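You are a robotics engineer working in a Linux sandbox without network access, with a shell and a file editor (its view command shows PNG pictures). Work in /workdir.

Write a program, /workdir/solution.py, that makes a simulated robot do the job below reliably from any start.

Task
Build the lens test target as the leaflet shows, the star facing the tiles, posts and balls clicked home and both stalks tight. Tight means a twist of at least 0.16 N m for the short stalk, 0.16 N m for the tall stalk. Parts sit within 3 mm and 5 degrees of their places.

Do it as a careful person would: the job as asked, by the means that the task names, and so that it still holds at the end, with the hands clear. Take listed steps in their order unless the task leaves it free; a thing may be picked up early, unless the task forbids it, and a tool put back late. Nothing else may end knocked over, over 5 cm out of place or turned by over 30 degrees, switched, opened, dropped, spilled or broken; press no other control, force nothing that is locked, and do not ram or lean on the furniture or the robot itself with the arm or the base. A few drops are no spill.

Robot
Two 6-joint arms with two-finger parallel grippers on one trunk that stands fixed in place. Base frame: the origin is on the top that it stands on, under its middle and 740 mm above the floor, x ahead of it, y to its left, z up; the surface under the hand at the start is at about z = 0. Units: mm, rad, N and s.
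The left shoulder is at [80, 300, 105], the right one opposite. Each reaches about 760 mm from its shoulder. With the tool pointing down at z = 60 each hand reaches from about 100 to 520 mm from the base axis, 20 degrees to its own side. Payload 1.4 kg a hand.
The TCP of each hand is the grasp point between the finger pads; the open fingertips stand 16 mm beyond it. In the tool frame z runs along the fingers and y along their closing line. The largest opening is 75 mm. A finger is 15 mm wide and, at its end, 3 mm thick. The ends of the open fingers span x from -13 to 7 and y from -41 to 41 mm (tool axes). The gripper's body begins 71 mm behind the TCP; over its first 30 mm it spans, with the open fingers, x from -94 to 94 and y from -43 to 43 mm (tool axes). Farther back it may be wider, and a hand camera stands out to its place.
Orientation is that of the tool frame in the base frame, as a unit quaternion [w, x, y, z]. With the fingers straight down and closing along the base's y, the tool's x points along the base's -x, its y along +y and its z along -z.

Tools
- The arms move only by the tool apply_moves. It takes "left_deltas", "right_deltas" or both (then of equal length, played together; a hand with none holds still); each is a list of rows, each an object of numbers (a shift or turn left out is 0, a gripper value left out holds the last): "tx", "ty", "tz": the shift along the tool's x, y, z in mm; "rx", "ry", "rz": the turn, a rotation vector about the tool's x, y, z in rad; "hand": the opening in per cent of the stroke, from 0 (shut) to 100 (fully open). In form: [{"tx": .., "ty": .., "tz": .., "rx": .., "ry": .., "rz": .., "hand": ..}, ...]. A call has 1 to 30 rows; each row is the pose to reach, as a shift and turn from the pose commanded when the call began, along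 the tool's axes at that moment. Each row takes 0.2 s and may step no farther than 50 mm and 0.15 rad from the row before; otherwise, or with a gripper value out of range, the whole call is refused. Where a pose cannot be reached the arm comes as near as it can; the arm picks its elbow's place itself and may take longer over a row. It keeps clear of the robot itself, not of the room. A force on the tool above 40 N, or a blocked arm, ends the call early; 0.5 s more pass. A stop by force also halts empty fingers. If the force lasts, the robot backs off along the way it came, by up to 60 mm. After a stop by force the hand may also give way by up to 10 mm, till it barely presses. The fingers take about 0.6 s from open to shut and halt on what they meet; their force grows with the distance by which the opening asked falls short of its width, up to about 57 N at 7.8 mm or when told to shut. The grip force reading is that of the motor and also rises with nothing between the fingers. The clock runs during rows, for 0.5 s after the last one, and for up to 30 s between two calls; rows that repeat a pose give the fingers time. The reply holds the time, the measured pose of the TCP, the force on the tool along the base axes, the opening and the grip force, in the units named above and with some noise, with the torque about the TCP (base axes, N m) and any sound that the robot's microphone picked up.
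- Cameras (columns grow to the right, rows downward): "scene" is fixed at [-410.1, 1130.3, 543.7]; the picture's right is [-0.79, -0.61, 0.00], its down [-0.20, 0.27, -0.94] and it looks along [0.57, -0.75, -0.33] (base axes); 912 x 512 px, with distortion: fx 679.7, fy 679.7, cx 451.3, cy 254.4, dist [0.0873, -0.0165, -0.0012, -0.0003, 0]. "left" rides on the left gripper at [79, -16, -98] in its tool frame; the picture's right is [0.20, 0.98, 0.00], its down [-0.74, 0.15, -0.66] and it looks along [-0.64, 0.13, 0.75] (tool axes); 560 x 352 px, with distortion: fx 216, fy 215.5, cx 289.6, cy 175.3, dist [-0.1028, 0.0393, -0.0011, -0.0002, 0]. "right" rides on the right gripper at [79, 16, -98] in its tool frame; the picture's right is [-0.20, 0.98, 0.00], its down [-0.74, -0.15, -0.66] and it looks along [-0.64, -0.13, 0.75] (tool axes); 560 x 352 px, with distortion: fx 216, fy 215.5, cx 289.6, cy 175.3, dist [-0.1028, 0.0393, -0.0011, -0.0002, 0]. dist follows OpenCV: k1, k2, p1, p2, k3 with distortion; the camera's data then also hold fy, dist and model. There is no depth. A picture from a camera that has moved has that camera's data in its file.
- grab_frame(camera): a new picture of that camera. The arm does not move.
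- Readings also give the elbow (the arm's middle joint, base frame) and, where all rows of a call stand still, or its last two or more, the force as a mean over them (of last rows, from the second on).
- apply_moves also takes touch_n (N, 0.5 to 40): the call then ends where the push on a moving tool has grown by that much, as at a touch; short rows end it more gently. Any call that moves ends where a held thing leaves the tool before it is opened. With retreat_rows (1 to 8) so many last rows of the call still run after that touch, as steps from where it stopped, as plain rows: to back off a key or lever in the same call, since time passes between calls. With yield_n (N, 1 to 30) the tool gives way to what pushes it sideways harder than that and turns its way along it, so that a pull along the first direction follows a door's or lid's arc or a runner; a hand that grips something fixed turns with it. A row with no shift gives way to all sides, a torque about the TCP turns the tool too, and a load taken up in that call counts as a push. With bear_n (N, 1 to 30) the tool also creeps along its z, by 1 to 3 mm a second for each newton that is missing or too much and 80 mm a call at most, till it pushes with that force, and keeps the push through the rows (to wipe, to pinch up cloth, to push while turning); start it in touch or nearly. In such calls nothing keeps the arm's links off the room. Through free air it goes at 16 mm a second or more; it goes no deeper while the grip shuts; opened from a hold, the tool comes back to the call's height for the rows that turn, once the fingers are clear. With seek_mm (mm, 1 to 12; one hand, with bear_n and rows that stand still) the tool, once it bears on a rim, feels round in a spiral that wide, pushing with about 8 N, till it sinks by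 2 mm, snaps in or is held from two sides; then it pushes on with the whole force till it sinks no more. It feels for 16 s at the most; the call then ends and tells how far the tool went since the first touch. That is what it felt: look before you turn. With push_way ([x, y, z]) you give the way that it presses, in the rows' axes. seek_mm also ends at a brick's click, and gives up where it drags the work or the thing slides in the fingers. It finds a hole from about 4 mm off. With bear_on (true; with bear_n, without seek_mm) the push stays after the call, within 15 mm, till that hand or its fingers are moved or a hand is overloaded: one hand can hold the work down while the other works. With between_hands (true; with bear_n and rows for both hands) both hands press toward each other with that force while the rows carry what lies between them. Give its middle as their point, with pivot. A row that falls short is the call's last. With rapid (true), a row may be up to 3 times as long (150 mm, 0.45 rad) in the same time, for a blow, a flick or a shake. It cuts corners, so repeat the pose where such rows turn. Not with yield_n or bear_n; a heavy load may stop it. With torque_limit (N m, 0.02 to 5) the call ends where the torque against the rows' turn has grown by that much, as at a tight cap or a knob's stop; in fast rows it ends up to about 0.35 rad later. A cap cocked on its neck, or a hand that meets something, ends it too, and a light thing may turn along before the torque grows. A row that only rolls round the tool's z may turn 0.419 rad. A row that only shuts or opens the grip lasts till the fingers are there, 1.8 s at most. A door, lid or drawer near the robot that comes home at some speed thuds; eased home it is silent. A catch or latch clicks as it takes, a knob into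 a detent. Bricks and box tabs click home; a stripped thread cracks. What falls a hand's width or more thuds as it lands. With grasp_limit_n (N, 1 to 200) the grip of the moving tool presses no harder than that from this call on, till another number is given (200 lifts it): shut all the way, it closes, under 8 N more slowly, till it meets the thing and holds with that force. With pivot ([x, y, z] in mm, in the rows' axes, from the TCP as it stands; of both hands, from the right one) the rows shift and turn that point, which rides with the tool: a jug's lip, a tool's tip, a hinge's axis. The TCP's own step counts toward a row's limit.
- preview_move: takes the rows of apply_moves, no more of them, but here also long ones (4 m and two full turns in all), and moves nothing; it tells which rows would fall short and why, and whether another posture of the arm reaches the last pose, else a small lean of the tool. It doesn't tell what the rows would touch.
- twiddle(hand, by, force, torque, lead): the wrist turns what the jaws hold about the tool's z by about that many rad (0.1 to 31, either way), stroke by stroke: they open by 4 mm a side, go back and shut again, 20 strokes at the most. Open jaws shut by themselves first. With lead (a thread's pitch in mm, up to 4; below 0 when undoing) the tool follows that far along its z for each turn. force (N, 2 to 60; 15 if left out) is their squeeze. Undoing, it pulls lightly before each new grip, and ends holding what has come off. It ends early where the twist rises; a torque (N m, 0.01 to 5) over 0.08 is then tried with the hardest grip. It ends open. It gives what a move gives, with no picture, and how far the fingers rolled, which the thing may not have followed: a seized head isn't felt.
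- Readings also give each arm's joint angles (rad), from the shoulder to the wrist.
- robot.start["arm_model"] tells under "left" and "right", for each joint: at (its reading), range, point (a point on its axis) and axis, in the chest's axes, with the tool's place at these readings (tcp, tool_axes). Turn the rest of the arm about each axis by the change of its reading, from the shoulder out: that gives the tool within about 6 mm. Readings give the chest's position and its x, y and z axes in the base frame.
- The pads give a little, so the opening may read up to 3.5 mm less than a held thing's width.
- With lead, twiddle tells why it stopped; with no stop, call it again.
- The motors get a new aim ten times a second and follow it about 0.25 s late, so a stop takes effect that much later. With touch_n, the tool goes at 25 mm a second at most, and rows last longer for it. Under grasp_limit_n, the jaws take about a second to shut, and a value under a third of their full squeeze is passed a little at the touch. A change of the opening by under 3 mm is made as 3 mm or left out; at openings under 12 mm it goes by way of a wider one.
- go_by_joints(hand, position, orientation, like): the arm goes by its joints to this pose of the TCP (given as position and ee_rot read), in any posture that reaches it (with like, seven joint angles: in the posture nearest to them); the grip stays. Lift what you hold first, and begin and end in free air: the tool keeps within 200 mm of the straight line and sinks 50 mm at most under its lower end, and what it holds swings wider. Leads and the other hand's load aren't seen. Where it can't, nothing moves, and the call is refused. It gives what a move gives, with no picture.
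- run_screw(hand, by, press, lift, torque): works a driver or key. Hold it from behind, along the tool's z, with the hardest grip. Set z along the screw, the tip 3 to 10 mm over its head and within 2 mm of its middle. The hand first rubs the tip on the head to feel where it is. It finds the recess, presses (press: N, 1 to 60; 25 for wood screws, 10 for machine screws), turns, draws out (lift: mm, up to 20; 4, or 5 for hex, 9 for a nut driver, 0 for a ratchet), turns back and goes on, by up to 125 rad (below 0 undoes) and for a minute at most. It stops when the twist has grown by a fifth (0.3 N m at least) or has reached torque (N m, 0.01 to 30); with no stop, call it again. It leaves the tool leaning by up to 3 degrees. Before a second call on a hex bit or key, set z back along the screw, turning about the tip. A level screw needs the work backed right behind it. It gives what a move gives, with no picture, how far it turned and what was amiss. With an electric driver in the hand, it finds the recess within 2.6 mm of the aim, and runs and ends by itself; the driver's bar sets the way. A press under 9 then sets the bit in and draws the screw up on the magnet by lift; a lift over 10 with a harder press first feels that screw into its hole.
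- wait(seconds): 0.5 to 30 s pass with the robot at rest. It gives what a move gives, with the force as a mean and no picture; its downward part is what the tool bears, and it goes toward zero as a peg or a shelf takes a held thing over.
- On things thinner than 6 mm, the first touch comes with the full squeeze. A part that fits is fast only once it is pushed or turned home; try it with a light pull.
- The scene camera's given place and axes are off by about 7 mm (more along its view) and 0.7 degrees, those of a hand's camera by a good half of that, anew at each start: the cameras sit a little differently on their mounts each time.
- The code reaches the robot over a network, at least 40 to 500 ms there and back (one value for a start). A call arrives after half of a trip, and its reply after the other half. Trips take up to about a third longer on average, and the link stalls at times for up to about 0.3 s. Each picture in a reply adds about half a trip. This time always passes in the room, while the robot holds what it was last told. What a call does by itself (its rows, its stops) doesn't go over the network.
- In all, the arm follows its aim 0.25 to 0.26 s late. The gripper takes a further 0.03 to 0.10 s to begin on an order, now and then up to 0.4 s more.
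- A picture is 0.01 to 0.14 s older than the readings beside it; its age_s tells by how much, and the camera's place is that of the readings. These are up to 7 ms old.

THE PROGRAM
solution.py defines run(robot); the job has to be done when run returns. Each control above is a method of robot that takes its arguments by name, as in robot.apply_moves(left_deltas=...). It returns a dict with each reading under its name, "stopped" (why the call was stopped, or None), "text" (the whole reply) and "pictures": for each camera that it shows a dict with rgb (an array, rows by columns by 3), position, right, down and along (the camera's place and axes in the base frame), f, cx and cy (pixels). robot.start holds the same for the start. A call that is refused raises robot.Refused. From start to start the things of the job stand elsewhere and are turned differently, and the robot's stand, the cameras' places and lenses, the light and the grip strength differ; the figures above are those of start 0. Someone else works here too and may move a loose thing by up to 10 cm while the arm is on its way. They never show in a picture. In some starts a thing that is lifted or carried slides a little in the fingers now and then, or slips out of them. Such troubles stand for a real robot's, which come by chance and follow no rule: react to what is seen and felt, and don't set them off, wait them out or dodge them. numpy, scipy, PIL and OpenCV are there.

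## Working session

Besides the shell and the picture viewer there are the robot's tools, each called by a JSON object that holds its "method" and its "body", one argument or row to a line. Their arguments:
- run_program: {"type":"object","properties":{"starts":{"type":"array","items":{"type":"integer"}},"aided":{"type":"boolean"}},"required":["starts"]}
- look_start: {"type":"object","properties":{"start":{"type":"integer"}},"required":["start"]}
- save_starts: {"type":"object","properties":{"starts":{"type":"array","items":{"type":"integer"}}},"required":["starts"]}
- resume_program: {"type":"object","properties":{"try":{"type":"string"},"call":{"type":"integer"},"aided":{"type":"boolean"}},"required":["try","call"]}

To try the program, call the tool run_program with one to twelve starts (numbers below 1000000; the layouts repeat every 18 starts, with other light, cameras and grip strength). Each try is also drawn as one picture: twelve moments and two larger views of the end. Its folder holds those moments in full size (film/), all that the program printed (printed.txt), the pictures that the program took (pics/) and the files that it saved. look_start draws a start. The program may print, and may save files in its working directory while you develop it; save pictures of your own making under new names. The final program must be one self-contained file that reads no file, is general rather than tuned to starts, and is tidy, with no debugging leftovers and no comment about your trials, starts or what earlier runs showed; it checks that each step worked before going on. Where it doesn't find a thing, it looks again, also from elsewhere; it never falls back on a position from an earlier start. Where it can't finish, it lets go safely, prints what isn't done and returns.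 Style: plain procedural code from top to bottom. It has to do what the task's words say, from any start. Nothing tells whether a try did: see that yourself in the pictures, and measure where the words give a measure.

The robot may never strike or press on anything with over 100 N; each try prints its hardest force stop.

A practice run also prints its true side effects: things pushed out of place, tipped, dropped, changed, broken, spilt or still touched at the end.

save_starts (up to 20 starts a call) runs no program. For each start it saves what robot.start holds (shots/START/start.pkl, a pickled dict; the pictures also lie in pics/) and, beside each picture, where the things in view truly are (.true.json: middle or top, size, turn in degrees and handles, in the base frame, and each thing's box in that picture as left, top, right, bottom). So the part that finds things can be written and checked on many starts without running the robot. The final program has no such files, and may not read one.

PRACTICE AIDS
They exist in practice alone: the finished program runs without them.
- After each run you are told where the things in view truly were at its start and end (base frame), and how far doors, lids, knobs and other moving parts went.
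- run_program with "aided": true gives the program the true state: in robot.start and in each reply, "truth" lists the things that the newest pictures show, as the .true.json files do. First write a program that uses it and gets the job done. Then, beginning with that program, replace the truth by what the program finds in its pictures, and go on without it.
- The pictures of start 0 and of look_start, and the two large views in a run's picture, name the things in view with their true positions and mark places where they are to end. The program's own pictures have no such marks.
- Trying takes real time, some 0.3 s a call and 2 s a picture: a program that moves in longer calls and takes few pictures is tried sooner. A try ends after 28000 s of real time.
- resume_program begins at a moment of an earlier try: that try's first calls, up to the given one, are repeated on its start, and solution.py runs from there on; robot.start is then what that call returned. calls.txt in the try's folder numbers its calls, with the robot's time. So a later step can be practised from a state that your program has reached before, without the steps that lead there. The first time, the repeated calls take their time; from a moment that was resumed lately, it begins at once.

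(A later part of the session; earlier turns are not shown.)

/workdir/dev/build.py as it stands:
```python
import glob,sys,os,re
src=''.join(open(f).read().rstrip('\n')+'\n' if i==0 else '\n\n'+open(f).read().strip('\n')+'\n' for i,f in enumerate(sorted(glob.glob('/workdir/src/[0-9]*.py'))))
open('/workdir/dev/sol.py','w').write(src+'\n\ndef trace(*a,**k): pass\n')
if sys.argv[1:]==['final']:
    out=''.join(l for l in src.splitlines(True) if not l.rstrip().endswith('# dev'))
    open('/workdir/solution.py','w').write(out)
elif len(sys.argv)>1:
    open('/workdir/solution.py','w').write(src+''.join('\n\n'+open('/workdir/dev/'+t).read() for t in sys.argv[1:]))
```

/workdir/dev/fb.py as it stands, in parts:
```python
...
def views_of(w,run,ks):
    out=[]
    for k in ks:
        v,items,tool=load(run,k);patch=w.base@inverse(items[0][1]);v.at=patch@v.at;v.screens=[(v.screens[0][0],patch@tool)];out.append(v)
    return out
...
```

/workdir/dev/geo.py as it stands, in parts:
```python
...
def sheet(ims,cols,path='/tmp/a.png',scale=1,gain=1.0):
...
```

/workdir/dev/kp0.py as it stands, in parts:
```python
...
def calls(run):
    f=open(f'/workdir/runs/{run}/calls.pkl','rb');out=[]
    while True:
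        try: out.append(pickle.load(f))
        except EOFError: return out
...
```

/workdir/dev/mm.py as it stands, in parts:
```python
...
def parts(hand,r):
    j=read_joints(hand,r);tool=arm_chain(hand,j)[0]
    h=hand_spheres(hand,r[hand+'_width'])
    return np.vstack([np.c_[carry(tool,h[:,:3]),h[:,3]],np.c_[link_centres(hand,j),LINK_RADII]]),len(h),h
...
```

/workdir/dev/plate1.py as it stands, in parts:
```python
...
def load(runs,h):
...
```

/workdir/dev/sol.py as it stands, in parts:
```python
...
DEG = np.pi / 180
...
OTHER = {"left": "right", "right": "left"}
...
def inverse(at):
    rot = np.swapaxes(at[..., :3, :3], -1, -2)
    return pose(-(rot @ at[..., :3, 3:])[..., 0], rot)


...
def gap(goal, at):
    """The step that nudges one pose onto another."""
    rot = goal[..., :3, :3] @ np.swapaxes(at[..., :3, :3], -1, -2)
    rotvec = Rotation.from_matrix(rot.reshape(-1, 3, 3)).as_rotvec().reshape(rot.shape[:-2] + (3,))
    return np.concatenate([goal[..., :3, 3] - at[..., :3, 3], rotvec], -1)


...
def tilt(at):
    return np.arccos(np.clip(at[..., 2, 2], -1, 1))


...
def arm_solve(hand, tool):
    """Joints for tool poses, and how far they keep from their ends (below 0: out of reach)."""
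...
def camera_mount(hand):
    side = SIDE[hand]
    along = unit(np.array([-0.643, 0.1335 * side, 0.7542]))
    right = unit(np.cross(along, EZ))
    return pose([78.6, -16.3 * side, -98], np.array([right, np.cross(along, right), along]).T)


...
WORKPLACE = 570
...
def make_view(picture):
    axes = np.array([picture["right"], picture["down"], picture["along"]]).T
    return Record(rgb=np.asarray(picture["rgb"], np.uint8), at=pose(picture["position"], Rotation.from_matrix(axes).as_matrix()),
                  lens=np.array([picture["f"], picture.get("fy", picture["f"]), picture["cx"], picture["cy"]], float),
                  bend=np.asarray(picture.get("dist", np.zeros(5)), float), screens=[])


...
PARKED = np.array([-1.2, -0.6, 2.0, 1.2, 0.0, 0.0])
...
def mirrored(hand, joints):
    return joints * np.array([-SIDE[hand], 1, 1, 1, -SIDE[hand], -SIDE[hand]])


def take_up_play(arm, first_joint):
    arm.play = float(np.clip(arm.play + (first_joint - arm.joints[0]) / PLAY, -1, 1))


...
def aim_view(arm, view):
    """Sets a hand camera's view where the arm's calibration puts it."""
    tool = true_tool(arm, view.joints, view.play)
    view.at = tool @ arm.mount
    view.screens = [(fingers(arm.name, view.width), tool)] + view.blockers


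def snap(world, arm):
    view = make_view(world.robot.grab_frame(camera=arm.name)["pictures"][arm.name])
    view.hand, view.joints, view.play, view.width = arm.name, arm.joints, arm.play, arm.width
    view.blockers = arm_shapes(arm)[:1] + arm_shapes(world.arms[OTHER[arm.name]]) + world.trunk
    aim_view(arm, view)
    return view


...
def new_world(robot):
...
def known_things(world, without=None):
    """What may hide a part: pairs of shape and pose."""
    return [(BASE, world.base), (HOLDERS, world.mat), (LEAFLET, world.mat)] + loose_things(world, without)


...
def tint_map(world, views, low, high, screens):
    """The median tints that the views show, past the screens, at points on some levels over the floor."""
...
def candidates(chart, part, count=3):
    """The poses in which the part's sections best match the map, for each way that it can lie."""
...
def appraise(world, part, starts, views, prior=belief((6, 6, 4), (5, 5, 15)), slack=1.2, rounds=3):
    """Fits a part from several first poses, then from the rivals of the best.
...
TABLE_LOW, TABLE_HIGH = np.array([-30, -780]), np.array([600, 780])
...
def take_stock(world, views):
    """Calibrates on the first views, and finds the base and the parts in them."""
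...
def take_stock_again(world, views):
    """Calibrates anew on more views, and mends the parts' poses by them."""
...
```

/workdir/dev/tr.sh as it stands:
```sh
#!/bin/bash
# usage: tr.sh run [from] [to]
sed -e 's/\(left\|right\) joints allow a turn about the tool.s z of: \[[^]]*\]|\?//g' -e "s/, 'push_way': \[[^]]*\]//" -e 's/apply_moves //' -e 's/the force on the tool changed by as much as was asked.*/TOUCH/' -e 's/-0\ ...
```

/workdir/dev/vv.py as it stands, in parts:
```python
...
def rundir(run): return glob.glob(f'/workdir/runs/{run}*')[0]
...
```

```bash
cd /workdir/dev; grep -n TROUBLE ../runs/045_*/trace.txt | cut -c1-200; n=$(grep "TROUBLE mirror" ../runs/045_start105/trace.txt | cut -d' ' -f1); W=260 ./tr.sh 045_start105 $((n-14)) $((n+25)); awk -v a="#$n " 'index($0,a)==1{p=1} p{print; if(++k>28) exit}' ../runs/045_start105/replies.txt | cut -c1-300
```

```text
../runs/045_start102/trace.txt:458:558 TROUBLE tall stalk the fingers did not get the tall stalk
../runs/045_start105/trace.txt:116:166 TROUBLE yellow tile the yellow tile lies a little aside
../runs/045_start105/trace.txt:576:726 TROUBLE mirror ball the mirror ball slipped out of the fingers
../runs/045_start99/trace.txt:662:827 TROUBLE grey ball the grey ball does not click home
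712 twists 04 [17.0 27.0 30.0 35.0]
713 == saved mirror ball
713 PLAN mirror ball left 6.67 spot [-4.0 0.1 27.4] [1.0 0 0]
716 spot mirror ball 0.48 0.84 [-1.0 0.5 -0.2 0.2 0.1 0.7] <v151>
717   settle [0.2 -2.1 0.8] [-0.5 -0.2 0.5]
718   settle [0 0 0.2] [0.2 0.1 0.2]
719    > {'touch_n': 12} F [1.9 -4.3 0.6] w 54.00 
719   settle [0.1 -0.3 -0.8] [-0.1 0 -0.2]
722 far 0.83 [0.2 -0.3 0.1 -0.8 -2.1 -0.6]
722 in hand 0.76 59 [-0.1 -0.1 0.1 -0.3 -0.5 -0.2] free 0.83 [0.2 -0.3 0.1 -1.0 -2.1 -0.6] <v152>
725 far 0.61 [-2.2 -1.6 -24.2 13.9 17.5 -8.2]
725 in hand 0.19 52 [0.4 -0.6 0 0 0 0] free 0.89 [8.4 -1.4 -8.4 -12.1 -15.0 11.2] <v153>
725 SLID
725   creep [-7.3 -1.4 -2.8 10.8 14.5 -11.2]
726    > {} F [-1.1 -0.9 1.4] w 00 stopped in row 4 (left hand): the held thing left the tool; the commanded pose is now the measured one
726 TROUBLE mirror ball the mirror ball slipped out of the fingers
726 == saved mirror ball
735 FIND mirror ball last 4 False
744 FIND mirror ball hint 4 [389.3 293.6 21.0]
744 PLAN mirror ball left 5.47 spot [-3.4 0.2 28.7] [0.9 0 -0.3]
746 spot mirror ball 0.33 0.82 [-1.1 -0.2 -1.0 -0.1 0.2 0.4] <v154>
747   settle [-0.5 0.1 -0.5] [0.0 0 -0.2]
748    > {'touch_n': 12} F [-0.3 -0.8 1.9] w 54.00 
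748   settle [-1.0 0.8 -0.5] [0.0 0.1 -0.4]
751 far 0.76 [3.3 -0.5 -2.4 -1.8 -0.5 -6.7]
751 in hand 0.61 46 [0.5 0.5 -0.1 0 0 0] free 0.75 [3.4 -0.6 -2.4 -1.9 -0.6 -7.0] <v155>
#726 apply_moves {} (1.6s real)
clock: 1407.7
left_position: [325.6, 432.3, 51.2]
left_ee_rot: [-0.202, 0.488, 0.843, 0.104]
left_force: [-1.1, -0.9, 1.4]
left_moment: [0.0, -0.01, 0.02]
left_width: 0.0
left_grip_force: 37.7
left_joint angles: [-0.112, 0.351, 0.0, 1.868, 1.138, 1.977, -1.115]
left_elbow: [170.0, 312.1, 352.9]
right_position: [128.1, -478.9, 194.4]
right_ee_rot: [0.219, 0.544, 0.796, -0.152]
right_force: [-0.2, 0.5, -0.1]
right_moment: [0.02, 0.0, 0.0]
right_width: 12.5
right_grip_force: 0.0
right_joint angles: [-1.206, -0.588, 0.0, 1.998, 1.192, 1.571, -0.005]
right_elbow: [15.2, -182.0, 325.0]
left joints allow a turn about the tool's z of: [0.873, -3.316]
chest position: [-0.1, 0.1, 104.9]
chest axes: [[1.0, 0.0, 0.0], [0.0, 1.0, 0.0], [0.0, 0.0, 1.0]]
stopped in row 4 (left hand): the held thing left the tool; the commanded pose is now the measured one
#727 apply_moves {} (1.2s real)
clock: 1409.8
left_position: [305.0, 404.2, 131.9]
left_ee_rot: [-0.062, 0.579, 0.8, 0.145]
left_force: [3.8, 0.7, 2.1]
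left_moment: [0.01, -0.02, 0.07]
left_width: 12.9
```

```bash
cd /workdir/runs; cat 04[2-5]*/replies.txt | grep -v -E "^(#|clock|left_|right_|chest)" | sed -E 's/-?[0-9]+(\.[0-9]+)?/N/g' | cut -c1-170 | sort | uniq -c | sort -rn | head -40
```

```text
   8533 left joints allow a turn about the tool's z of: [N, N]
   4394 right joints allow a turn about the tool's z of: [N, N]
   3201 taken
     76 heard: snap
     69 stopped in row N (left hand): the torque grew by the amount asked; the commanded pose is now the measured one
     13 stopped in row N (right hand): the force on the tool changed by as much as was asked; the commanded pose now lies on the row's line, as far along as the tool got
      9 stopped in row N (right hand): the torque grew by the amount asked; the commanded pose is now the measured one
      3 the right forearm leant on something, up to N N
      1 stopped in row N (left hand): the held thing left the tool; the commanded pose is now the measured one
```

```bash
cd /workdir/runs/044_start105; ls pics | grep png | tail -n 14 | tr '\n' ' '; cat pics/472_right.json | head -c 600; echo; sed -n 400,443p calls.txt | tr '\n' ';'; python3 - <<'E'
import cv2,glob,numpy as np
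fs=sorted(glob.glob('pics/*.png'))[-9:]
ims=[]
for f in fs:
    im=cv2.imread(f);cv2.putText(im,f,(3,14),0,.5,(0,255,255),1);ims.append(im)
cv2.imwrite('/tmp/a.png',np.vstack([np.hstack(ims[i:i+3]) for i in (0,3,6)]))
E
```

```text
445_left.png 450_left.png 453_left.png 454_right.png 463_left.png 464_right.png 467_left.png 468_right.png 472_right.png 478_right.png 481_right.png 483_right.png 485_right.png 489_right.png {"position": [261.6, -436.3, 155.8], "right": [-0.8527, 0.5203, 0.0459], "down": [0.3468, 0.4985, 0.7945], "along": [0.3905, 0.6934, -0.6055], "f": 216.0, "cx": 289.6, "cy": 175.3, "fy": 215.5, "dist": [-0.1028, 0.0393, -0.0011, -0.0002, 0], "model": "radial", "age_s": 0.118}
400 746.8 s grab_frame;401 748.3 s apply_moves;402 750.2 s apply_moves;403 751.4 s apply_moves;404 752.8 s apply_moves;405 753.1 s grab_frame;406 757.2 s apply_moves;407 763.3 s apply_moves;408 763.7 s grab_frame;409 764.1 s grab_frame;410 766.0 s apply_moves;411 767.0 s apply_moves;412 768.0 s apply_moves;413 769.0 s apply_moves;414 770.6 s apply_moves;415 771.8 s apply_moves;416 772.8 s apply_moves;417 773.1 s grab_frame;418 773.5 s grab_frame;419 775.5 s apply_moves;420 776.9 s apply_moves;421 777.2 s grab_frame;422 777.6 s grab_frame;423 781.8 s apply_moves;424 784.9 s apply_moves;425 790.3 s apply_moves;426 790.6 s grab_frame;427 792.0 s apply_moves;428 793.9 s apply_moves;429 794.9 s apply_moves;430 796.6 s apply_moves;431 797.9 s apply_moves;432 798.2 s grab_frame;433 801.1 s apply_moves;434 804.7 s apply_moves;435 805.0 s grab_frame;436 809.4 s apply_moves;437 809.7 s grab_frame;438 812.6 s apply_moves;439 812.9 s grab_frame;440 816.5 s apply_moves;441 819.8 s apply_moves;442 820.1 s grab_frame;443 853.2 s apply_moves;
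```

View /tmp/a.png

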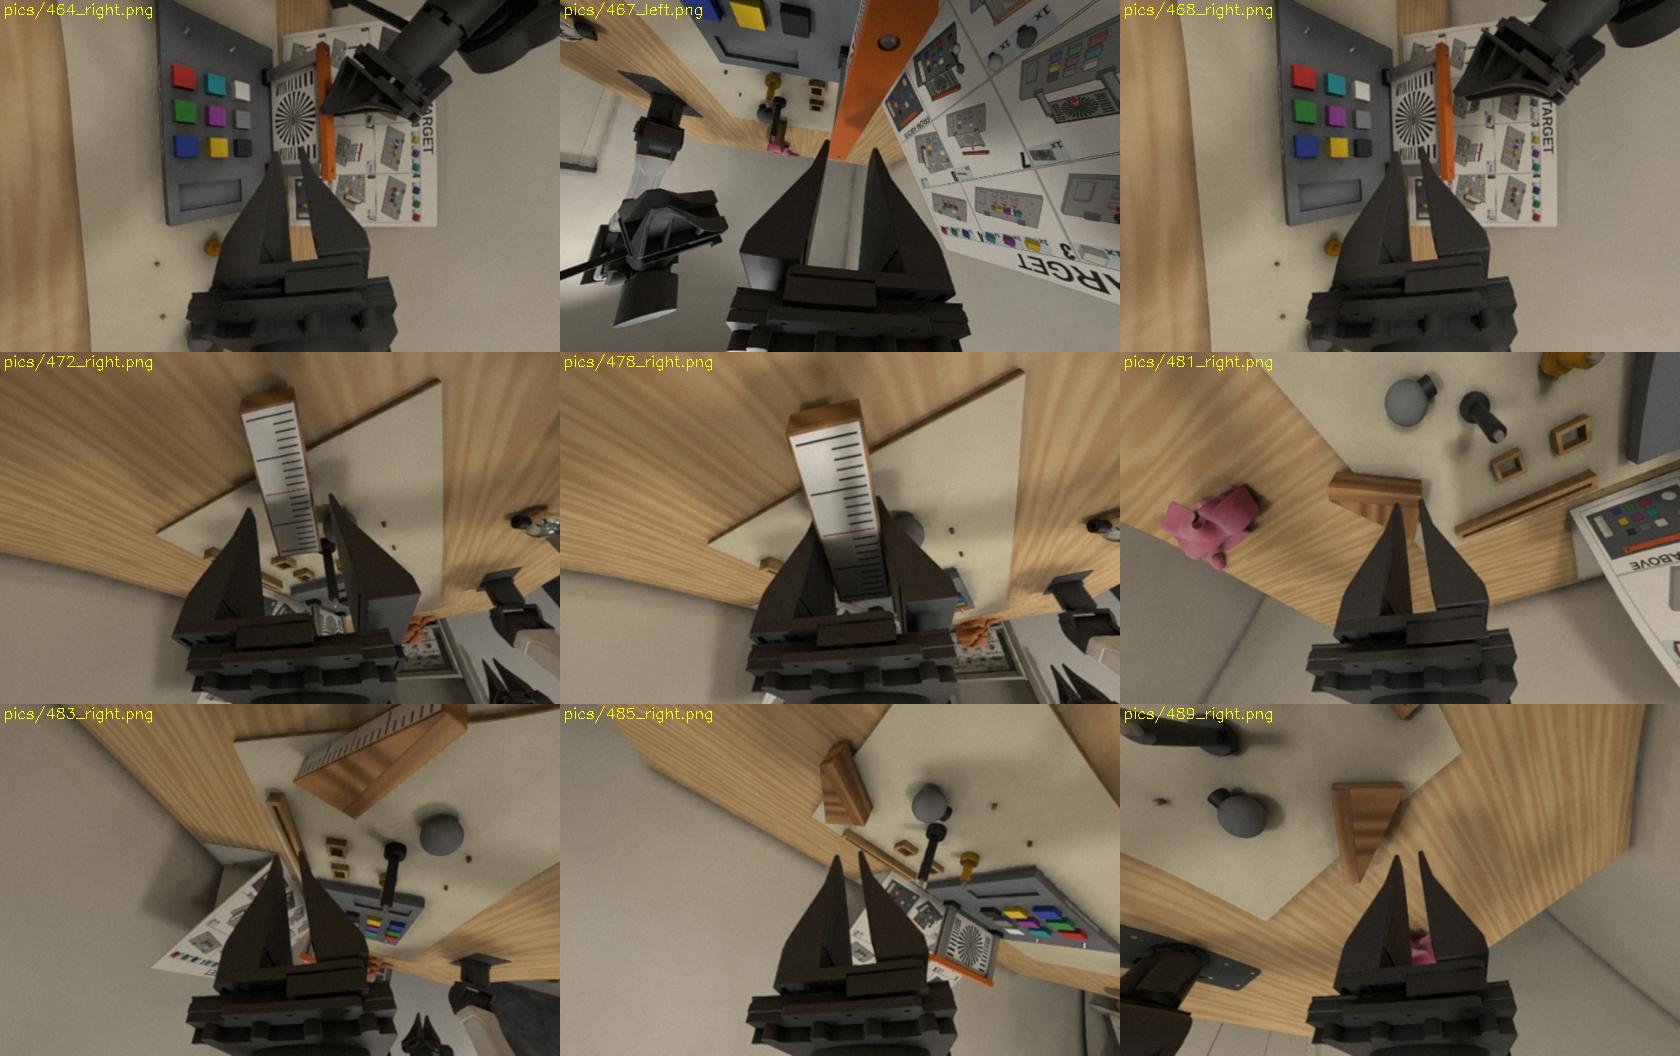

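```bash
cd /workdir/runs/044_start102; python3 - <<'E'
import json,glob
for s in (102,99):
    print(s)
    out=[]
    for f in sorted(glob.glob(f'/workdir/runs/044_start{s}/pics/*.json')):
        d=json.load(open(f));n=f.split('/')[-1][:-5]
        out.append((int(n.split('_')[0]),n,[round(x) for x in d['position']]))
    out.sort()
    print(' | '.join(f'{n} {p}' for k,n,p in out if (s==102 and 400<k<560) or (s==99 and 240<k<330)))
E
```

```text
102
402_left [446, 160, 230] | 403_right [278, -66, 264] | 409_left [448, 157, 217] | 410_right [278, -66, 264] | 417_left [446, 157, 119] | 418_right [278, -66, 264] | 421_left [446, 182, 134] | 422_right [278, -66, 264] | 427_left [219, 155, 81] | 433_left [188, 130, 210] | 436_left [238, -80, 242] | 439_left [358, 110, 180] | 442_left [94, 4, 271] | 445_left [226, 152, 82] | 451_left [222, 126, 71] | 457_right [270, -70, 243] | 460_right [161, 85, 163] | 464_right [416, -191, 201] | 466_right [133, -116, 183] | 470_left [231, 154, 81] | 478_left [231, 126, 73] | 481_left [447, 181, 214] | 482_right [166, -113, 334] | 491_left [445, 178, 190] | 492_right [166, -113, 334] | 495_left [444, 196, 212] | 496_right [166, -113, 334] | 500_right [349, -311, 165] | 506_right [353, -315, 145] | 509_right [249, -64, 143] | 510_left [304, 216, 170] | 519_right [250, -64, 124] | 520_left [304, 216, 170] | 523_left [304, 216, 170] | 524_right [245, -64, 152] | 528_right [172, -267, 112] | 534_right [192, -270, 100] | 536_right [366, -207, 303] | 538_left [270, 68, 209] | 548_left [280, 22, 215] | 553_left [326, 64, 187] | 554_right [98, 156, 159]
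99
243_left [320, 109, 171] | 245_left [198, 205, 172] | 250_left [200, 203, 151] | 253_left [319, 155, 165] | 263_left [323, 155, 171] | 265_left [279, 223, 172] | 271_left [278, 222, 153] | 273_left [223, -42, 167] | 283_left [228, -42, 176] | 285_left [391, 411, 176] | 291_left [389, 405, 164] | 293_left [207, 3, 153] | 303_left [207, 2, 164] | 305_left [302, 329, 170] | 311_left [301, 329, 151] | 314_left [325, 359, 213] | 316_left [302, 126, 213] | 318_left [229, 257, 185] | 320_left [397, 239, 271] | 324_left [420, 233, 171] | 329_left [420, 231, 154]
```

```bash
cd /workdir/runs/044_start101; ls pics | grep png | tr '\n' ' '; python3 - <<'E'
import cv2,glob,numpy as np
fs=sorted(glob.glob('pics/*.png'))
fs=[f for f in fs if 'scene' not in f][34:58]
ims=[]
for f in fs:
    im=cv2.imread(f);cv2.putText(im,f,(3,14),0,.6,(0,255,255),2);ims.append(cv2.resize(im,None,fx=.75,fy=.75,interpolation=cv2.INTER_AREA))
cv2.imwrite('/tmp/a.png',np.vstack([np.hstack(ims[i:i+4]) for i in range(0,24,4)]))
E
```

```text
000_left.png 000_right.png 000_scene.png 006_left.png 009_left.png 011_left.png 014_left.png 016_left.png 019_left.png 021_left.png 025_left.png 029_left.png 032_left.png 037_right.png 040_right.png 042_right.png 045_right.png 047_right.png 050_right.png 052_right.png 056_right.png 060_right.png 063_right.png 070_right.png 073_right.png 075_right.png 078_right.png 080_right.png 084_right.png 089_left.png 093_left.png 097_left.png 100_left.png 103_left.png 106_left.png 110_right.png 112_right.png 114_right.png 117_right.png 119_right.png 122_right.png 124_right.png 126_right.png 128_right.png 131_right.png 135_left.png 139_right.png 143_right.png 145_right.png 147_right.png 150_right.png 152_right.png 154_right.png 156_right.png 158_right.png 161_right.png 164_right.png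 166_right.png 169_right.png 172_right.png 174_right.png 178_right.png 180_right.png 182_right.png 185_right.png 188_right.png 
```

View /tmp/a.png

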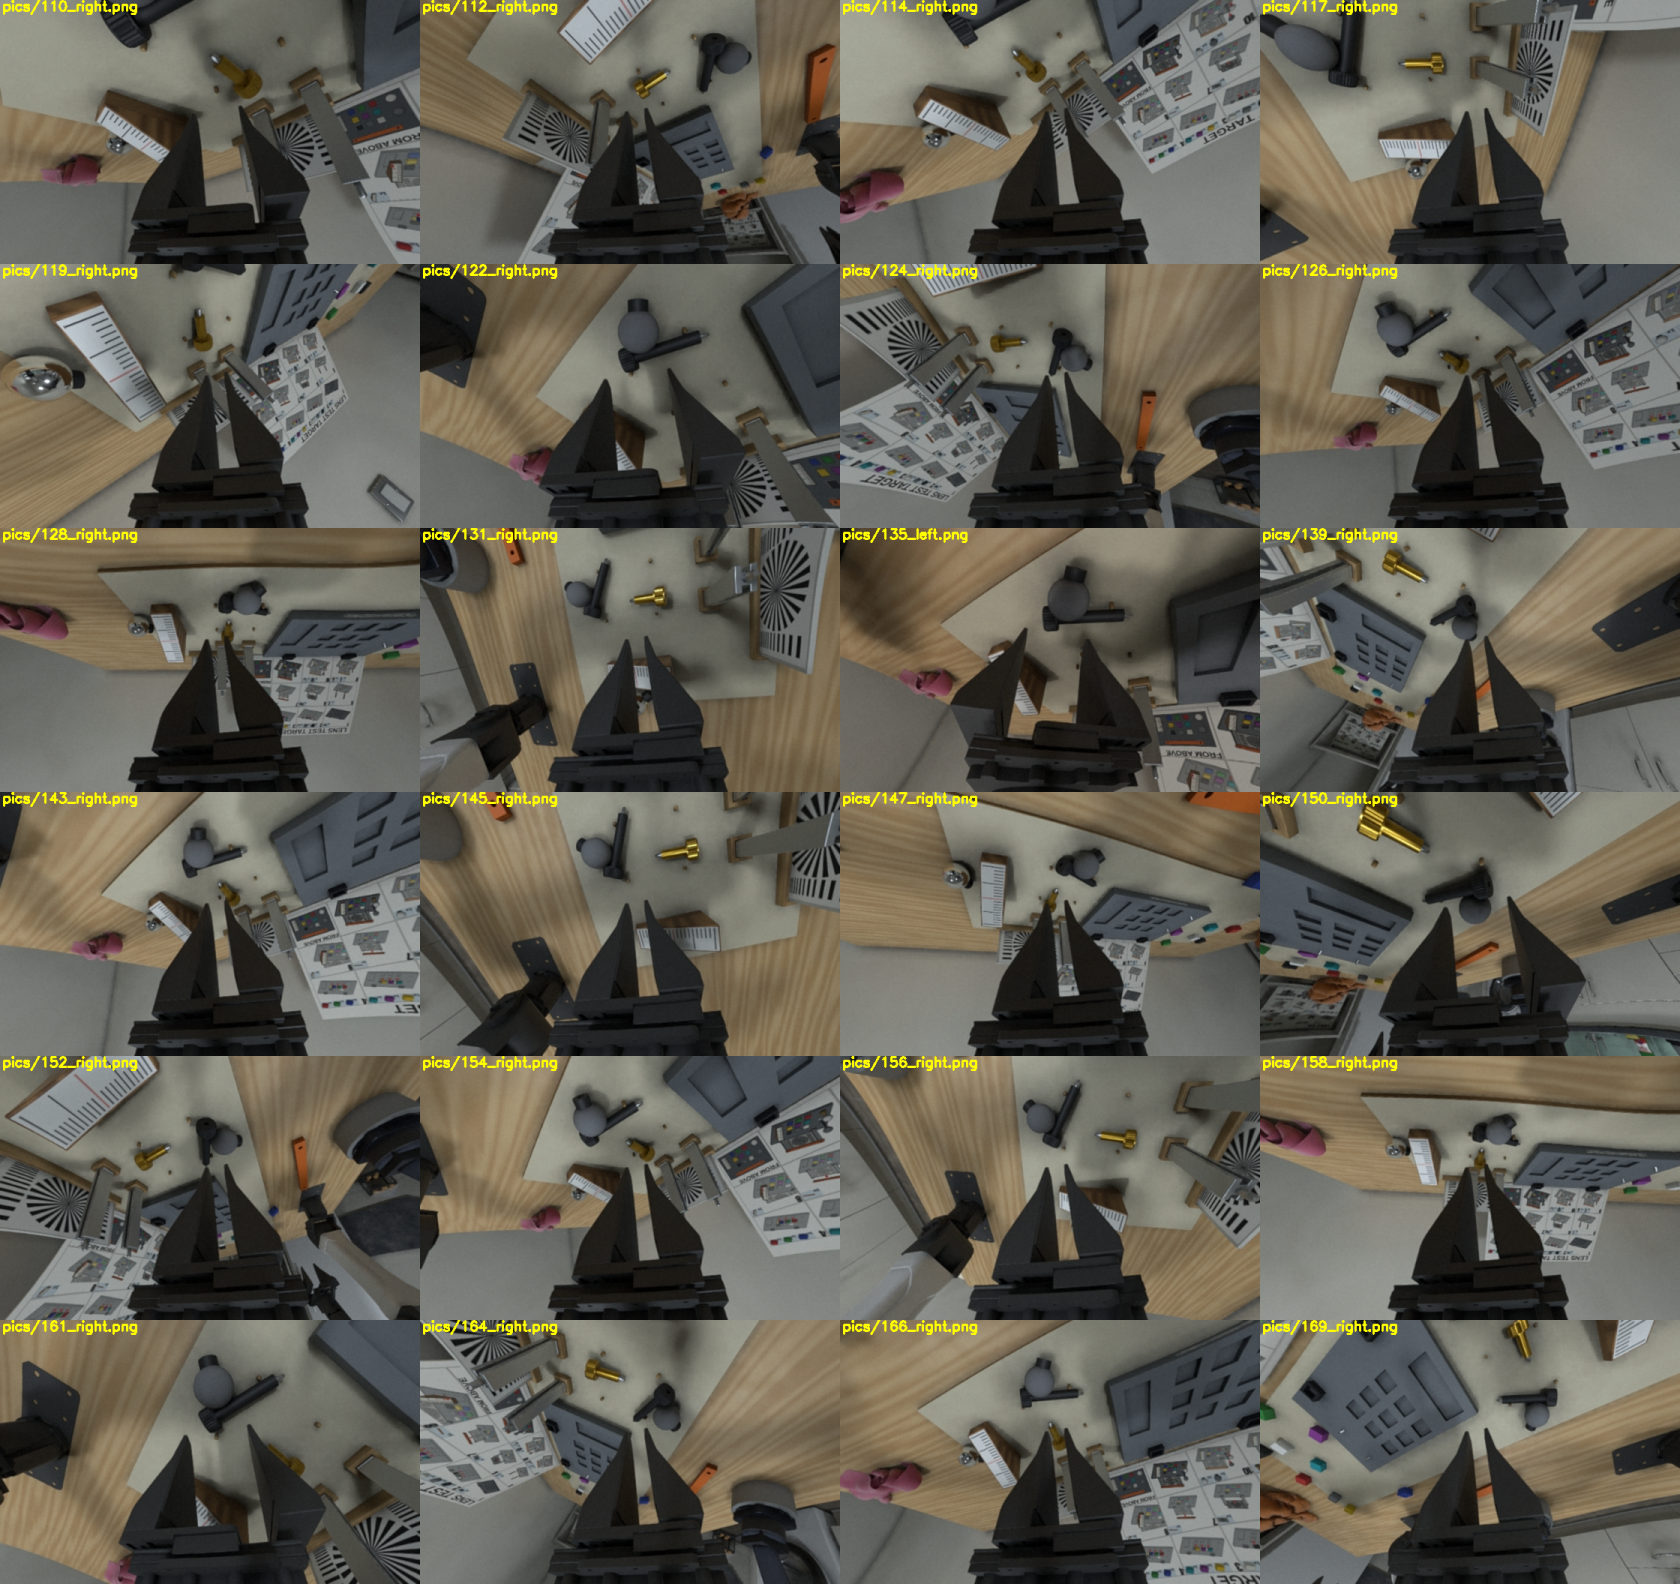

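```bash
cd /workdir/dev; grep -E "found|again" ../runs/045_start101/trace.txt | head -50; cat c0.py vv.py; cat viz.py
```

```text
51 found right post 0.14 [414.8 -134.0 8.9]
51 found left post 0.17 [412.7 -69.0 9.3]
51 found star chart 0.46 [482.0 -139.8 8.3]
51 found ramp 0.59 [307.9 -227.8 3.5]
51 found rail 0.68 [103.1 77.9 -0.1]
51 found black tile 0.67 [463.4 538.9 4.9]
51 found grey tile 0.67 [261.3 517.0 8.7]
51 found white tile 0.61 [439.2 463.6 4.5]
51 found yellow tile 0.77 [202.5 519.0 6.2]
51 found purple tile 0.80 [411.0 325.1 6.7]
51 found teal tile 0.80 [361.6 428.2 5.9]
51 found blue tile 0.73 [186.6 262.3 3.0]
51 found green tile 0.84 [505.3 390.2 5.8]
51 found red tile 0.77 [353.9 540.3 6.2]
51 found short stalk 0.48 [357.2 -106.1 23.7]
51 found tall stalk 0.47 [342.7 -144.1 5.0]
51 found mirror ball 0.32 [316.7 -267.2 17.9]
51 found grey ball 0.68 [214.7 -85.9 18.8]
86 again black tile 0.68 [-0.6 -0.8 -2.3 0.3 -1.4 90.0]
86 again grey tile 0.65 [-0.2 -0.5 0.7 0.2 -0.0 0.0]
86 again white tile 0.62 [-0.4 -0.2 -1.6 2.4 -0.8 0.2]
86 again yellow tile 0.79 [-0.2 -1.6 -0.9 1.0 -0.0 0.1]
86 again purple tile 0.68 [-1.1 0.6 -0.6 -0.5 -0.9 90.2]
86 again teal tile 0.81 [-0.7 0.5 -0.9 0.3 -0.4 -0.0]
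86 again blue tile 0.71 [0.3 -0.2 -1.0 -0.4 -0.1 -0.1]
86 again green tile 0.83 [-0.9 0.5 -0.6 0.2 -1.0 0.0]
86 again red tile 0.77 [0.1 -0.5 -1.5 1.1 -1.0 -0.1]
86 again rail 0.62 [-0.5 0.4 0.4 -0.0 0.1 0.0]
86 again ramp 0.58 [-0.3 -1.0 -2.1 -0.4 0.0 0.0]
86 again short stalk 0.55 [-0.6 -0.1 -0.3 0.1 1.5 -1.8]
86 again tall stalk 0.51 [0.3 -0.9 -0.9 -0.1 -0.1 -0.0]
86 again mirror ball 0.38 [1.0 -1.0 -1.9 0.4 0.9 3.7]
86 again grey ball 0.60 [-0.2 -1.1 -1.9 -0.6 -0.6 0.4]
86 found right post 0.15 [414.9 -135.0 8.0]
86 found left post 0.16 [416.6 -68.4 7.8]
86 found star chart 0.55 [481.7 -139.4 8.5]
import pickle,sys,glob,__main__
import sol
from sol import *
np.set_printoptions(precision=1,suppress=True,linewidth=170)
def calls(run):
    f=open(glob.glob(f'/workdir/runs/{run}*/calls.pkl')[0],'rb');out=[]
    try:
        while 1: out.append(pickle.load(f))
    except EOFError: return out
def world_at(run,n):
    fs=sorted(glob.glob(f'/workdir/runs/{run}*/w/*.pkl'),key=lambda f:int(f.split('/')[-1][:-4]))
    f=[f for f in fs if int(f.split('/')[-1][:-4])<=n][-1]
    return _renew(pickle.load(open(f,"rb"))[0])
_t=open("/workdir/dev/t_common.py").read();exec(_t[_t.index("def _renew"):_t.index("def _load")])
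from c0 import *
from c0 import _renew
from viz import overlay, sheet
from PIL import Image
import json,os,copy
def rundir(run): return glob.glob(f'/workdir/runs/{run}*')[0]
_C={}
def views_of(run,n0,n1,w=None):
    """rebuilds the views of calls n0..n1"""
    C=_C.get(run) or _C.setdefault(run,calls(run))
    w=w or world_at(run,max(n0,int(min(glob.glob(rundir(run)+'/w/*.pkl'),key=lambda f:int(f.split('/')[-1][:-4])).split('/')[-1][:-4])))
    keep={h:(a.joints,a.width,a.play) for h,a in w.arms.items()}
    out=[];files=sorted((f[:-4] for f in glob.glob(rundir(run)+'/pics/*.png') if '/000_' not in f),key=lambda f:int(f.split('/')[-1].split('_')[0]));k_=-1
    for n,k,kw,r in C:
        if n>n1: break
        if 'left_width' in r: note(w,r)
        k_+=k=='grab_frame'
        if k=='grab_frame' and n>=n0:
            h=kw['camera'];f=files[k_];assert f.endswith(h)
            if not os.path.exists(f+'.png'): continue
            p=json.load(open(f+'.json'));p['rgb']=np.array(Image.open(f+'.png').convert('RGB'))
            w.robot=Record(grab_frame=lambda camera:{'pictures':{camera:p}})
            v=snap(w,w.arms[h]);v.n=n;out.append(v)
    w.robot=None
    return w,out
def crops(views,point,items=(),half=30,z=3,cols=7):
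    ims=[]
    for v in views:
        u,ok=project(v,np.array(point,float)[None])
        if ok[0]:
            im=overlay(v,items,z=z,around=point,half=half)
            cv2.putText(im,'%d%s'%(v.n,'' if unscreened(v,np.array([point],float),v.screens)[0] else ' hid'),(4,16),0,.5,(255,255,0),1);ims.append(im)
    sheet(ims,cols);return len(ims)
import numpy as np,cv2,sol
from geo import sheet
np.set_printoptions(precision=2,suppress=True,linewidth=170)
def overlay(view,items,z=2,box=None,gain=1.4,around=None,half=70,raw=False,screens=()):
    a=(255*np.clip(view.rgb/255.*gain,0,1)**0.8).astype(np.uint8);o=np.zeros(2)
    if around is not None:
        u=sol.project(view,np.array(around,float))[0].round().astype(int);H,W=a.shape[:2]
        x=int(np.clip(u[0]-half,0,W-2*half));y=int(np.clip(u[1]-half,0,H-2*half));box=(x,y,x+2*half,y+2*half)
    if box: a=a[box[1]:box[3],box[0]:box[2]];o=np.array(box[:2])
    a=np.ascontiguousarray(cv2.resize(a,None,fx=z,fy=z,interpolation=cv2.INTER_CUBIC))
    cols=[(255,0,0),(0,255,0),(0,200,255),(255,0,255),(255,255,0)]
    for k,(form,at) in enumerate(items):
        keep=view.screens
        if raw: view.screens=[]
        P=sol.seen_edges(view,form,at,screens)[0];view.screens=keep
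        for p in sol.project(view,sol.carry(at,P))[0]:
            cv2.circle(a,tuple(int(round(x)) for x in ((p-o+.5)*z-.5)*8),4 if z<3 else 7,cols[k%5],-1,cv2.LINE_AA,3)
    return a
```

```bash
cd /workdir/dev; export OMP_NUM_THREADS=1; python3 build.py; cat > fv.py <<'E'
from vv import *
class Stub:
    class Refused(Exception): pass
def final_views(run,start_run):
    """views of a run of the final build, rebuilt from its pictures' camera data"""
    d=rundir(run);files=sorted((f[:-4] for f in glob.glob(d+'/pics/*.png') if '/000_' not in f),key=lambda f:int(f.split('/')[-1].split('_')[0]))
    r=Stub();r.start=calls(start_run)[0][3];w=new_world(r);out=[]
    for i,f in enumerate(files):
        h=f.split('_')[-1];p=json.load(open(f+'.json'));p['rgb']=np.array(Image.open(f+'.png').convert('RGB'))
        arm=w.arms[h];o=w.arms[OTHER[h]];o.joints=mirrored(o.name,PARKED);o.width=13
        j=arm_solve(h,make_view(p).at@inverse(camera_mount(h)))[0];take_up_play(arm,j[0]);arm.joints=j
        arm.width=34.8 if i<20 and i%10%3==0 else 12.8
        w.robot=Record(grab_frame=lambda camera:{'pictures':{camera:p}});v=snap(w,arm);v.n=int(f.split('/')[-1].split('_')[0]);out.append(v)
    w.robot=None;w.mishaps=None
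    return w,out
def tr(*a,**k): print(*[('%.2f'%x if isinstance(x,float) else x) for x in a])
if __name__=='__main__':
    sol.trace=tr
    w,V=final_views('044_start101','045_start101')
    take_stock(w,V[:20]);pickle.dump((w,V),open('/tmp/f101.pkl','wb'))
    take_stock_again(w,V[:32])
E
time python3 fv.py
```

```text
found right post 0.16 [ 419.45 -134.8     7.42]
found left post 0.17 [414.58 -67.36   9.1 ]
found star chart 0.48 [ 482.41 -137.84    7.16]
found ramp 0.60 [ 308.18 -226.39    4.49]
found rail 0.68 [103.79  80.19   0.42]
found black tile 0.68 [464.57 540.74   4.53]
found grey tile 0.68 [262.67 519.03   8.66]
found white tile 0.60 [440.14 465.5    4.71]
found yellow tile 0.75 [203.75 520.7    6.33]
found purple tile 0.80 [411.85 327.26   6.79]
found teal tile 0.80 [362.56 430.34   5.6 ]
found blue tile 0.50 [185.72 265.21   2.45]
found green tile 0.83 [506.3  392.32   6.18]
found red tile 0.77 [355.06 542.17   6.19]
found short stalk 0.48 [ 358.07 -104.54   22.4 ]
found tall stalk 0.49 [ 343.46 -142.93    5.61]
found mirror ball 0.27 [ 318.31 -267.39   14.35]
found grey ball 0.67 [215.54 -84.38  19.55]
again black tile 0.69 [-0.62 -0.46 -2.43  1.44 -0.56  0.16]
again grey tile 0.63 [-0.14 -0.31 -0.01 -0.12  0.11 -0.01]
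again white tile 0.59 [-0.26 -0.07 -1.1   2.22 -1.01  0.24]
again yellow tile 0.78 [-0.28 -0.83 -1.09  0.99 -0.12 -0.12]
again purple tile 0.69 [-0.56  0.6  -0.7   0.36 -0.68  0.26]
again teal tile 0.81 [-0.61  0.58 -1.28  0.05 -0.18 -0.03]
again blue tile 0.74 [ 2.1  -0.73 -0.88  0.27 -9.78 -5.  ]
again green tile 0.83 [-0.7   0.53 -0.31  0.07 -0.94  0.12]
again red tile 0.77 [ 0.27 -0.38 -1.18  1.16 -1.19  0.11]
again rail 0.66 [0.12 0.59 0.56 0.02 0.02 0.07]
again ramp 0.60 [ 0.2  -0.27 -2.14 -0.52 -0.1   0.08]
again short stalk 0.52 [-0.11  0.57 -1.17  0.08  1.86 -2.25]
again tall stalk 0.50 [-0.2   0.32 -0.46 -0.   -0.02  0.  ]
again mirror ball 0.39 [ 0.33  0.85  2.06  5.8  -4.88  6.85]
again grey ball 0.61 [-0.03 -0.36 -1.16 -0.46 -0.38  0.32]
found right post 0.16 [ 415.22 -131.99    7.06]
found left post 0.15 [415.76 -65.83   7.56]
found star chart 0.69 [ 482.6  -137.35    8.44]
real	0m54.307s
user	0m52.622s
sys	0m0.882s
```

```bash
cd /workdir/dev; export OMP_NUM_THREADS=1; cat > f1.py <<'E'
from fv import *
import __main__
w,V=pickle.load(open('/tmp/f101.pkl','rb'))
for v in V: aim_view(w.arms[v.hand],v)
print([(v.n,(v.at@inverse(w.arms[v.hand].mount))[:3,3].round()) for v in V[30:36]])
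keep={p.name:p.at for p in w.parts}
for p in w.parts:
    if p.kind in('tile','stalk','ball'): p.at=None
part=w.parts[0]
for views in (V[:20],V[:32]):
    low=np.max([TABLE_LOW, w.mat[:2, 3] - WORKPLACE], 0);high=np.min([TABLE_HIGH, w.mat[:2, 3] + WORKPLACE], 0)
    chart=tint_map(w,views,low,high,known_things(w))
    for at in candidates(chart,part,6):
        r=appraise(w,part,[at],views,slack=2.5)
        print(at[:3,3].round(),round(tilt(at)/DEG),round(r.score,2),r.score and (round(r.support,2),round(r.colour,2),r.at[:3,3].round()))
    print()
ims=[]
for v in V[20:34]:
    im=v.rgb.copy();cv2.putText(im,str(v.n),(3,18),0,.7,(255,255,0),2);ims.append(cv2.resize(im,None,fx=.75,fy=.75,interpolation=cv2.INTER_AREA))
sheet(ims,4)
E
python3 f1.py
```

```text
[(103, array([393., 254., 113.])), (106, array([349., 109., 120.])), (110, array([ 319., -133.,   69.])), (112, array([ 336., -167.,  134.])), (114, array([ 284., -111.,  129.])), (117, array([ 349., -150.,  146.]))]
[462. 538.   8.] 0 0.68 (np.float64(0.8), np.float64(0.86), array([465., 541.,   5.]))
[ 342. -140.    8.] 0 0.26 (np.float64(0.39), np.float64(0.63), array([ 333., -146.,   24.]))
[234. -98.   8.] 0 0.12 (np.float64(0.32), np.float64(0.24), array([235., -98.,  15.]))
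[474. 553.   0.] 0 0.67 (np.float64(0.8), np.float64(0.85), array([465., 541.,   4.]))
[264. 517.   8.] 0 0.4 (np.float64(0.9), np.float64(0.34), array([263., 519.,   9.]))
[454. 535.  22.] 90 0.67 (np.float64(0.8), np.float64(0.86), array([465., 541.,   4.]))
[ 335. -146.   22.] 90 0.28 (np.float64(0.43), np.float64(0.62), array([ 333., -146.,   25.]))
[ 248. -109.   22.] 90 0.15 (np.float64(0.33), np.float64(0.34), array([ 240., -103.,    9.]))

[465. 541.   8.] 0 0.67 (np.float64(0.8), np.float64(0.86), array([465., 541.,   4.]))
[264. 517.   8.] 0 0.42 (np.float64(0.88), np.float64(0.38), array([262., 519.,   8.]))
[ 342. -143.    8.] 0 0.23 (np.float64(0.35), np.float64(0.59), array([ 334., -148.,   19.]))
[234. -98.   8.] 0 0.12 (np.float64(0.31), np.float64(0.28), array([233., -97.,  14.]))
[471. 559.   0.] 0 0.1 (np.float64(0.27), np.float64(0.23), array([472., 554.,  -0.]))
[ 335. -146.   22.] 90 0.23 (np.float64(0.35), np.float64(0.63), array([ 343., -141.,    7.]))
[463. 540.  22.] 90 0.68 (np.float64(0.79), np.float64(0.88), array([464., 541.,   5.]))
[476. 545.  22.] 90 0.67 (np.float64(0.79), np.float64(0.86), array([465., 541.,   5.]))
[231. -80.  22.] 90 0.15 (np.float64(0.35), np.float64(0.33), array([231., -81.,  27.]))
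[264. 517.  22.] 90 0.42 (np.float64(0.88), np.float64(0.38), array([262., 519.,   8.]))
[ 233. -102.   22.] 90 0.1 (np.float64(0.32), np.float64(0.16), array([ 234., -100.,   20.]))
```

View /tmp/a.png

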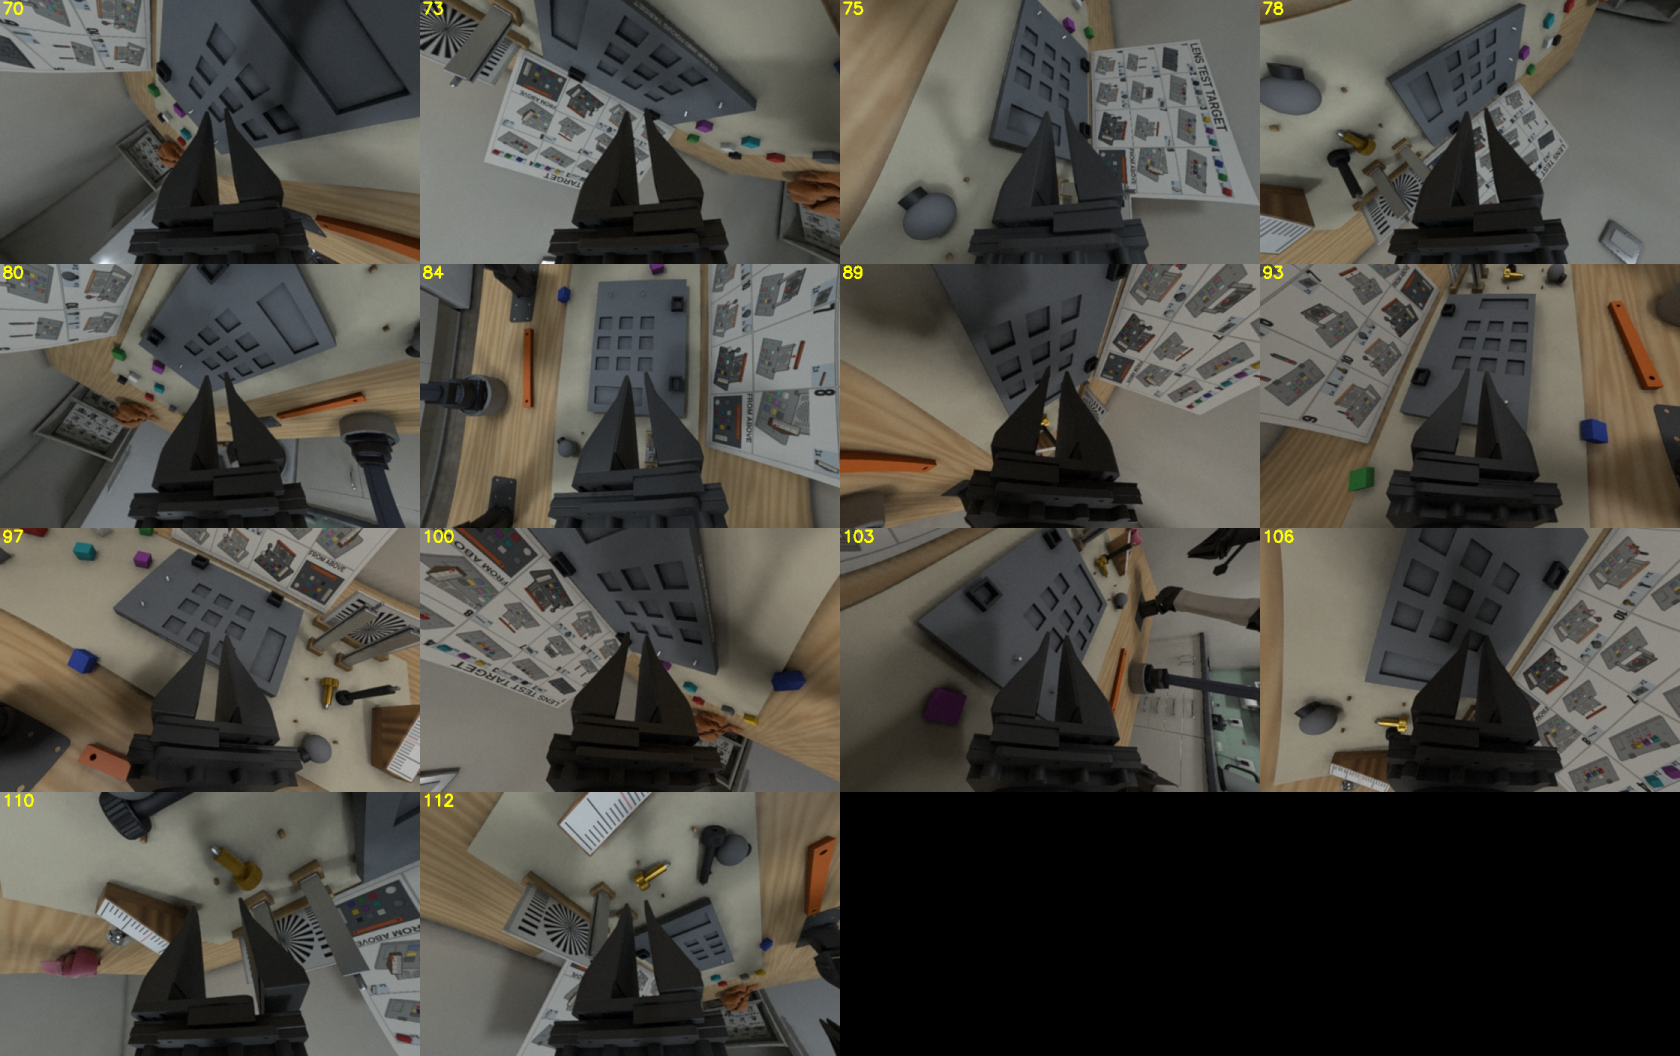

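```bash
cd /workdir/dev; export OMP_NUM_THREADS=1; cat > f2.py <<'E'
from fv import *
w0,V0=views_of('045_start101',1,52)
w,V=final_views('044_start101','045_start101')
print([(round(a.width,1),round(a.play,1),round(b.play,1),round(np.abs(a.joints-b.joints).max(),3)) for a,b in zip(V0,V)])
for a,b in zip(V0[:20],V): b.width,b.play=a.width,a.play
sol.trace=lambda *a,**k: tr(*a) if 'black' in a[1] or 'stalk' in a[1] else None
take_stock(w,V[:20])
for a in w.arms.values(): print(gap(a.mount,camera_mount(a.name))/[1,1,1,DEG,DEG,DEG],len(a.sightings))
take_stock_again(w,V[:32])
E
python3 f2.py
```

```text
[(35.0, -1.0, -1.0, np.float64(0.007)), (13.1, 1.0, 1.0, np.float64(0.008)), (13.1, 1.0, 1.0, np.float64(0.006)), (35.0, 1.0, 1.0, np.float64(0.011)), (13.1, -1.0, -1.0, np.float64(0.006)), (13.1, 1.0, 1.0, np.float64(0.008)), (35.0, 1.0, 1.0, np.float64(0.009)), (13.1, -1.0, -1.0, np.float64(0.011)), (13.1, -1.0, -1.0, np.float64(0.006)), (35.0, 1.0, 1.0, np.float64(0.016)), (35.0, 1.0, 1.0, np.float64(0.017)), (13.1, -1.0, -1.0, np.float64(0.006)), (13.1, -1.0, -1.0, np.float64(0.009)), (35.0, -1.0, -1.0, np.float64(0.022)), (13.1, 1.0, 1.0, np.float64(0.01)), (13.1, -1.0, -1.0, np.float64(0.008)), (35.0, -1.0, -1.0, np.float64(0.013)), (13.1, 1.0, 1.0, np.float64(0.01)), (13.1, 1.0, 1.0, np.float64(0.006)), (35.0, -1.0, -1.0, np.float64(0.011))]
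found black tile 0.68 [463.76 538.68   4.51]
found short stalk 0.54 [ 355.27 -104.85   24.47]
found tall stalk 0.49 [ 341.81 -144.4     5.94]
[-2.97  1.21 -3.67 -0.07  0.38 -0.15] 8
[-1.13  0.22  1.77  0.32 -0.05 -0.02] 5
again black tile 0.69 [-0.67 -0.45 -2.43  1.44 -0.55  0.15]
again short stalk 0.51 [ 0.23 -0.54 -0.49 -0.13 -0.99  1.33]
again tall stalk 0.50 [ 0.08 -0.21 -0.41 -0.01 -0.03  0.  ]
```

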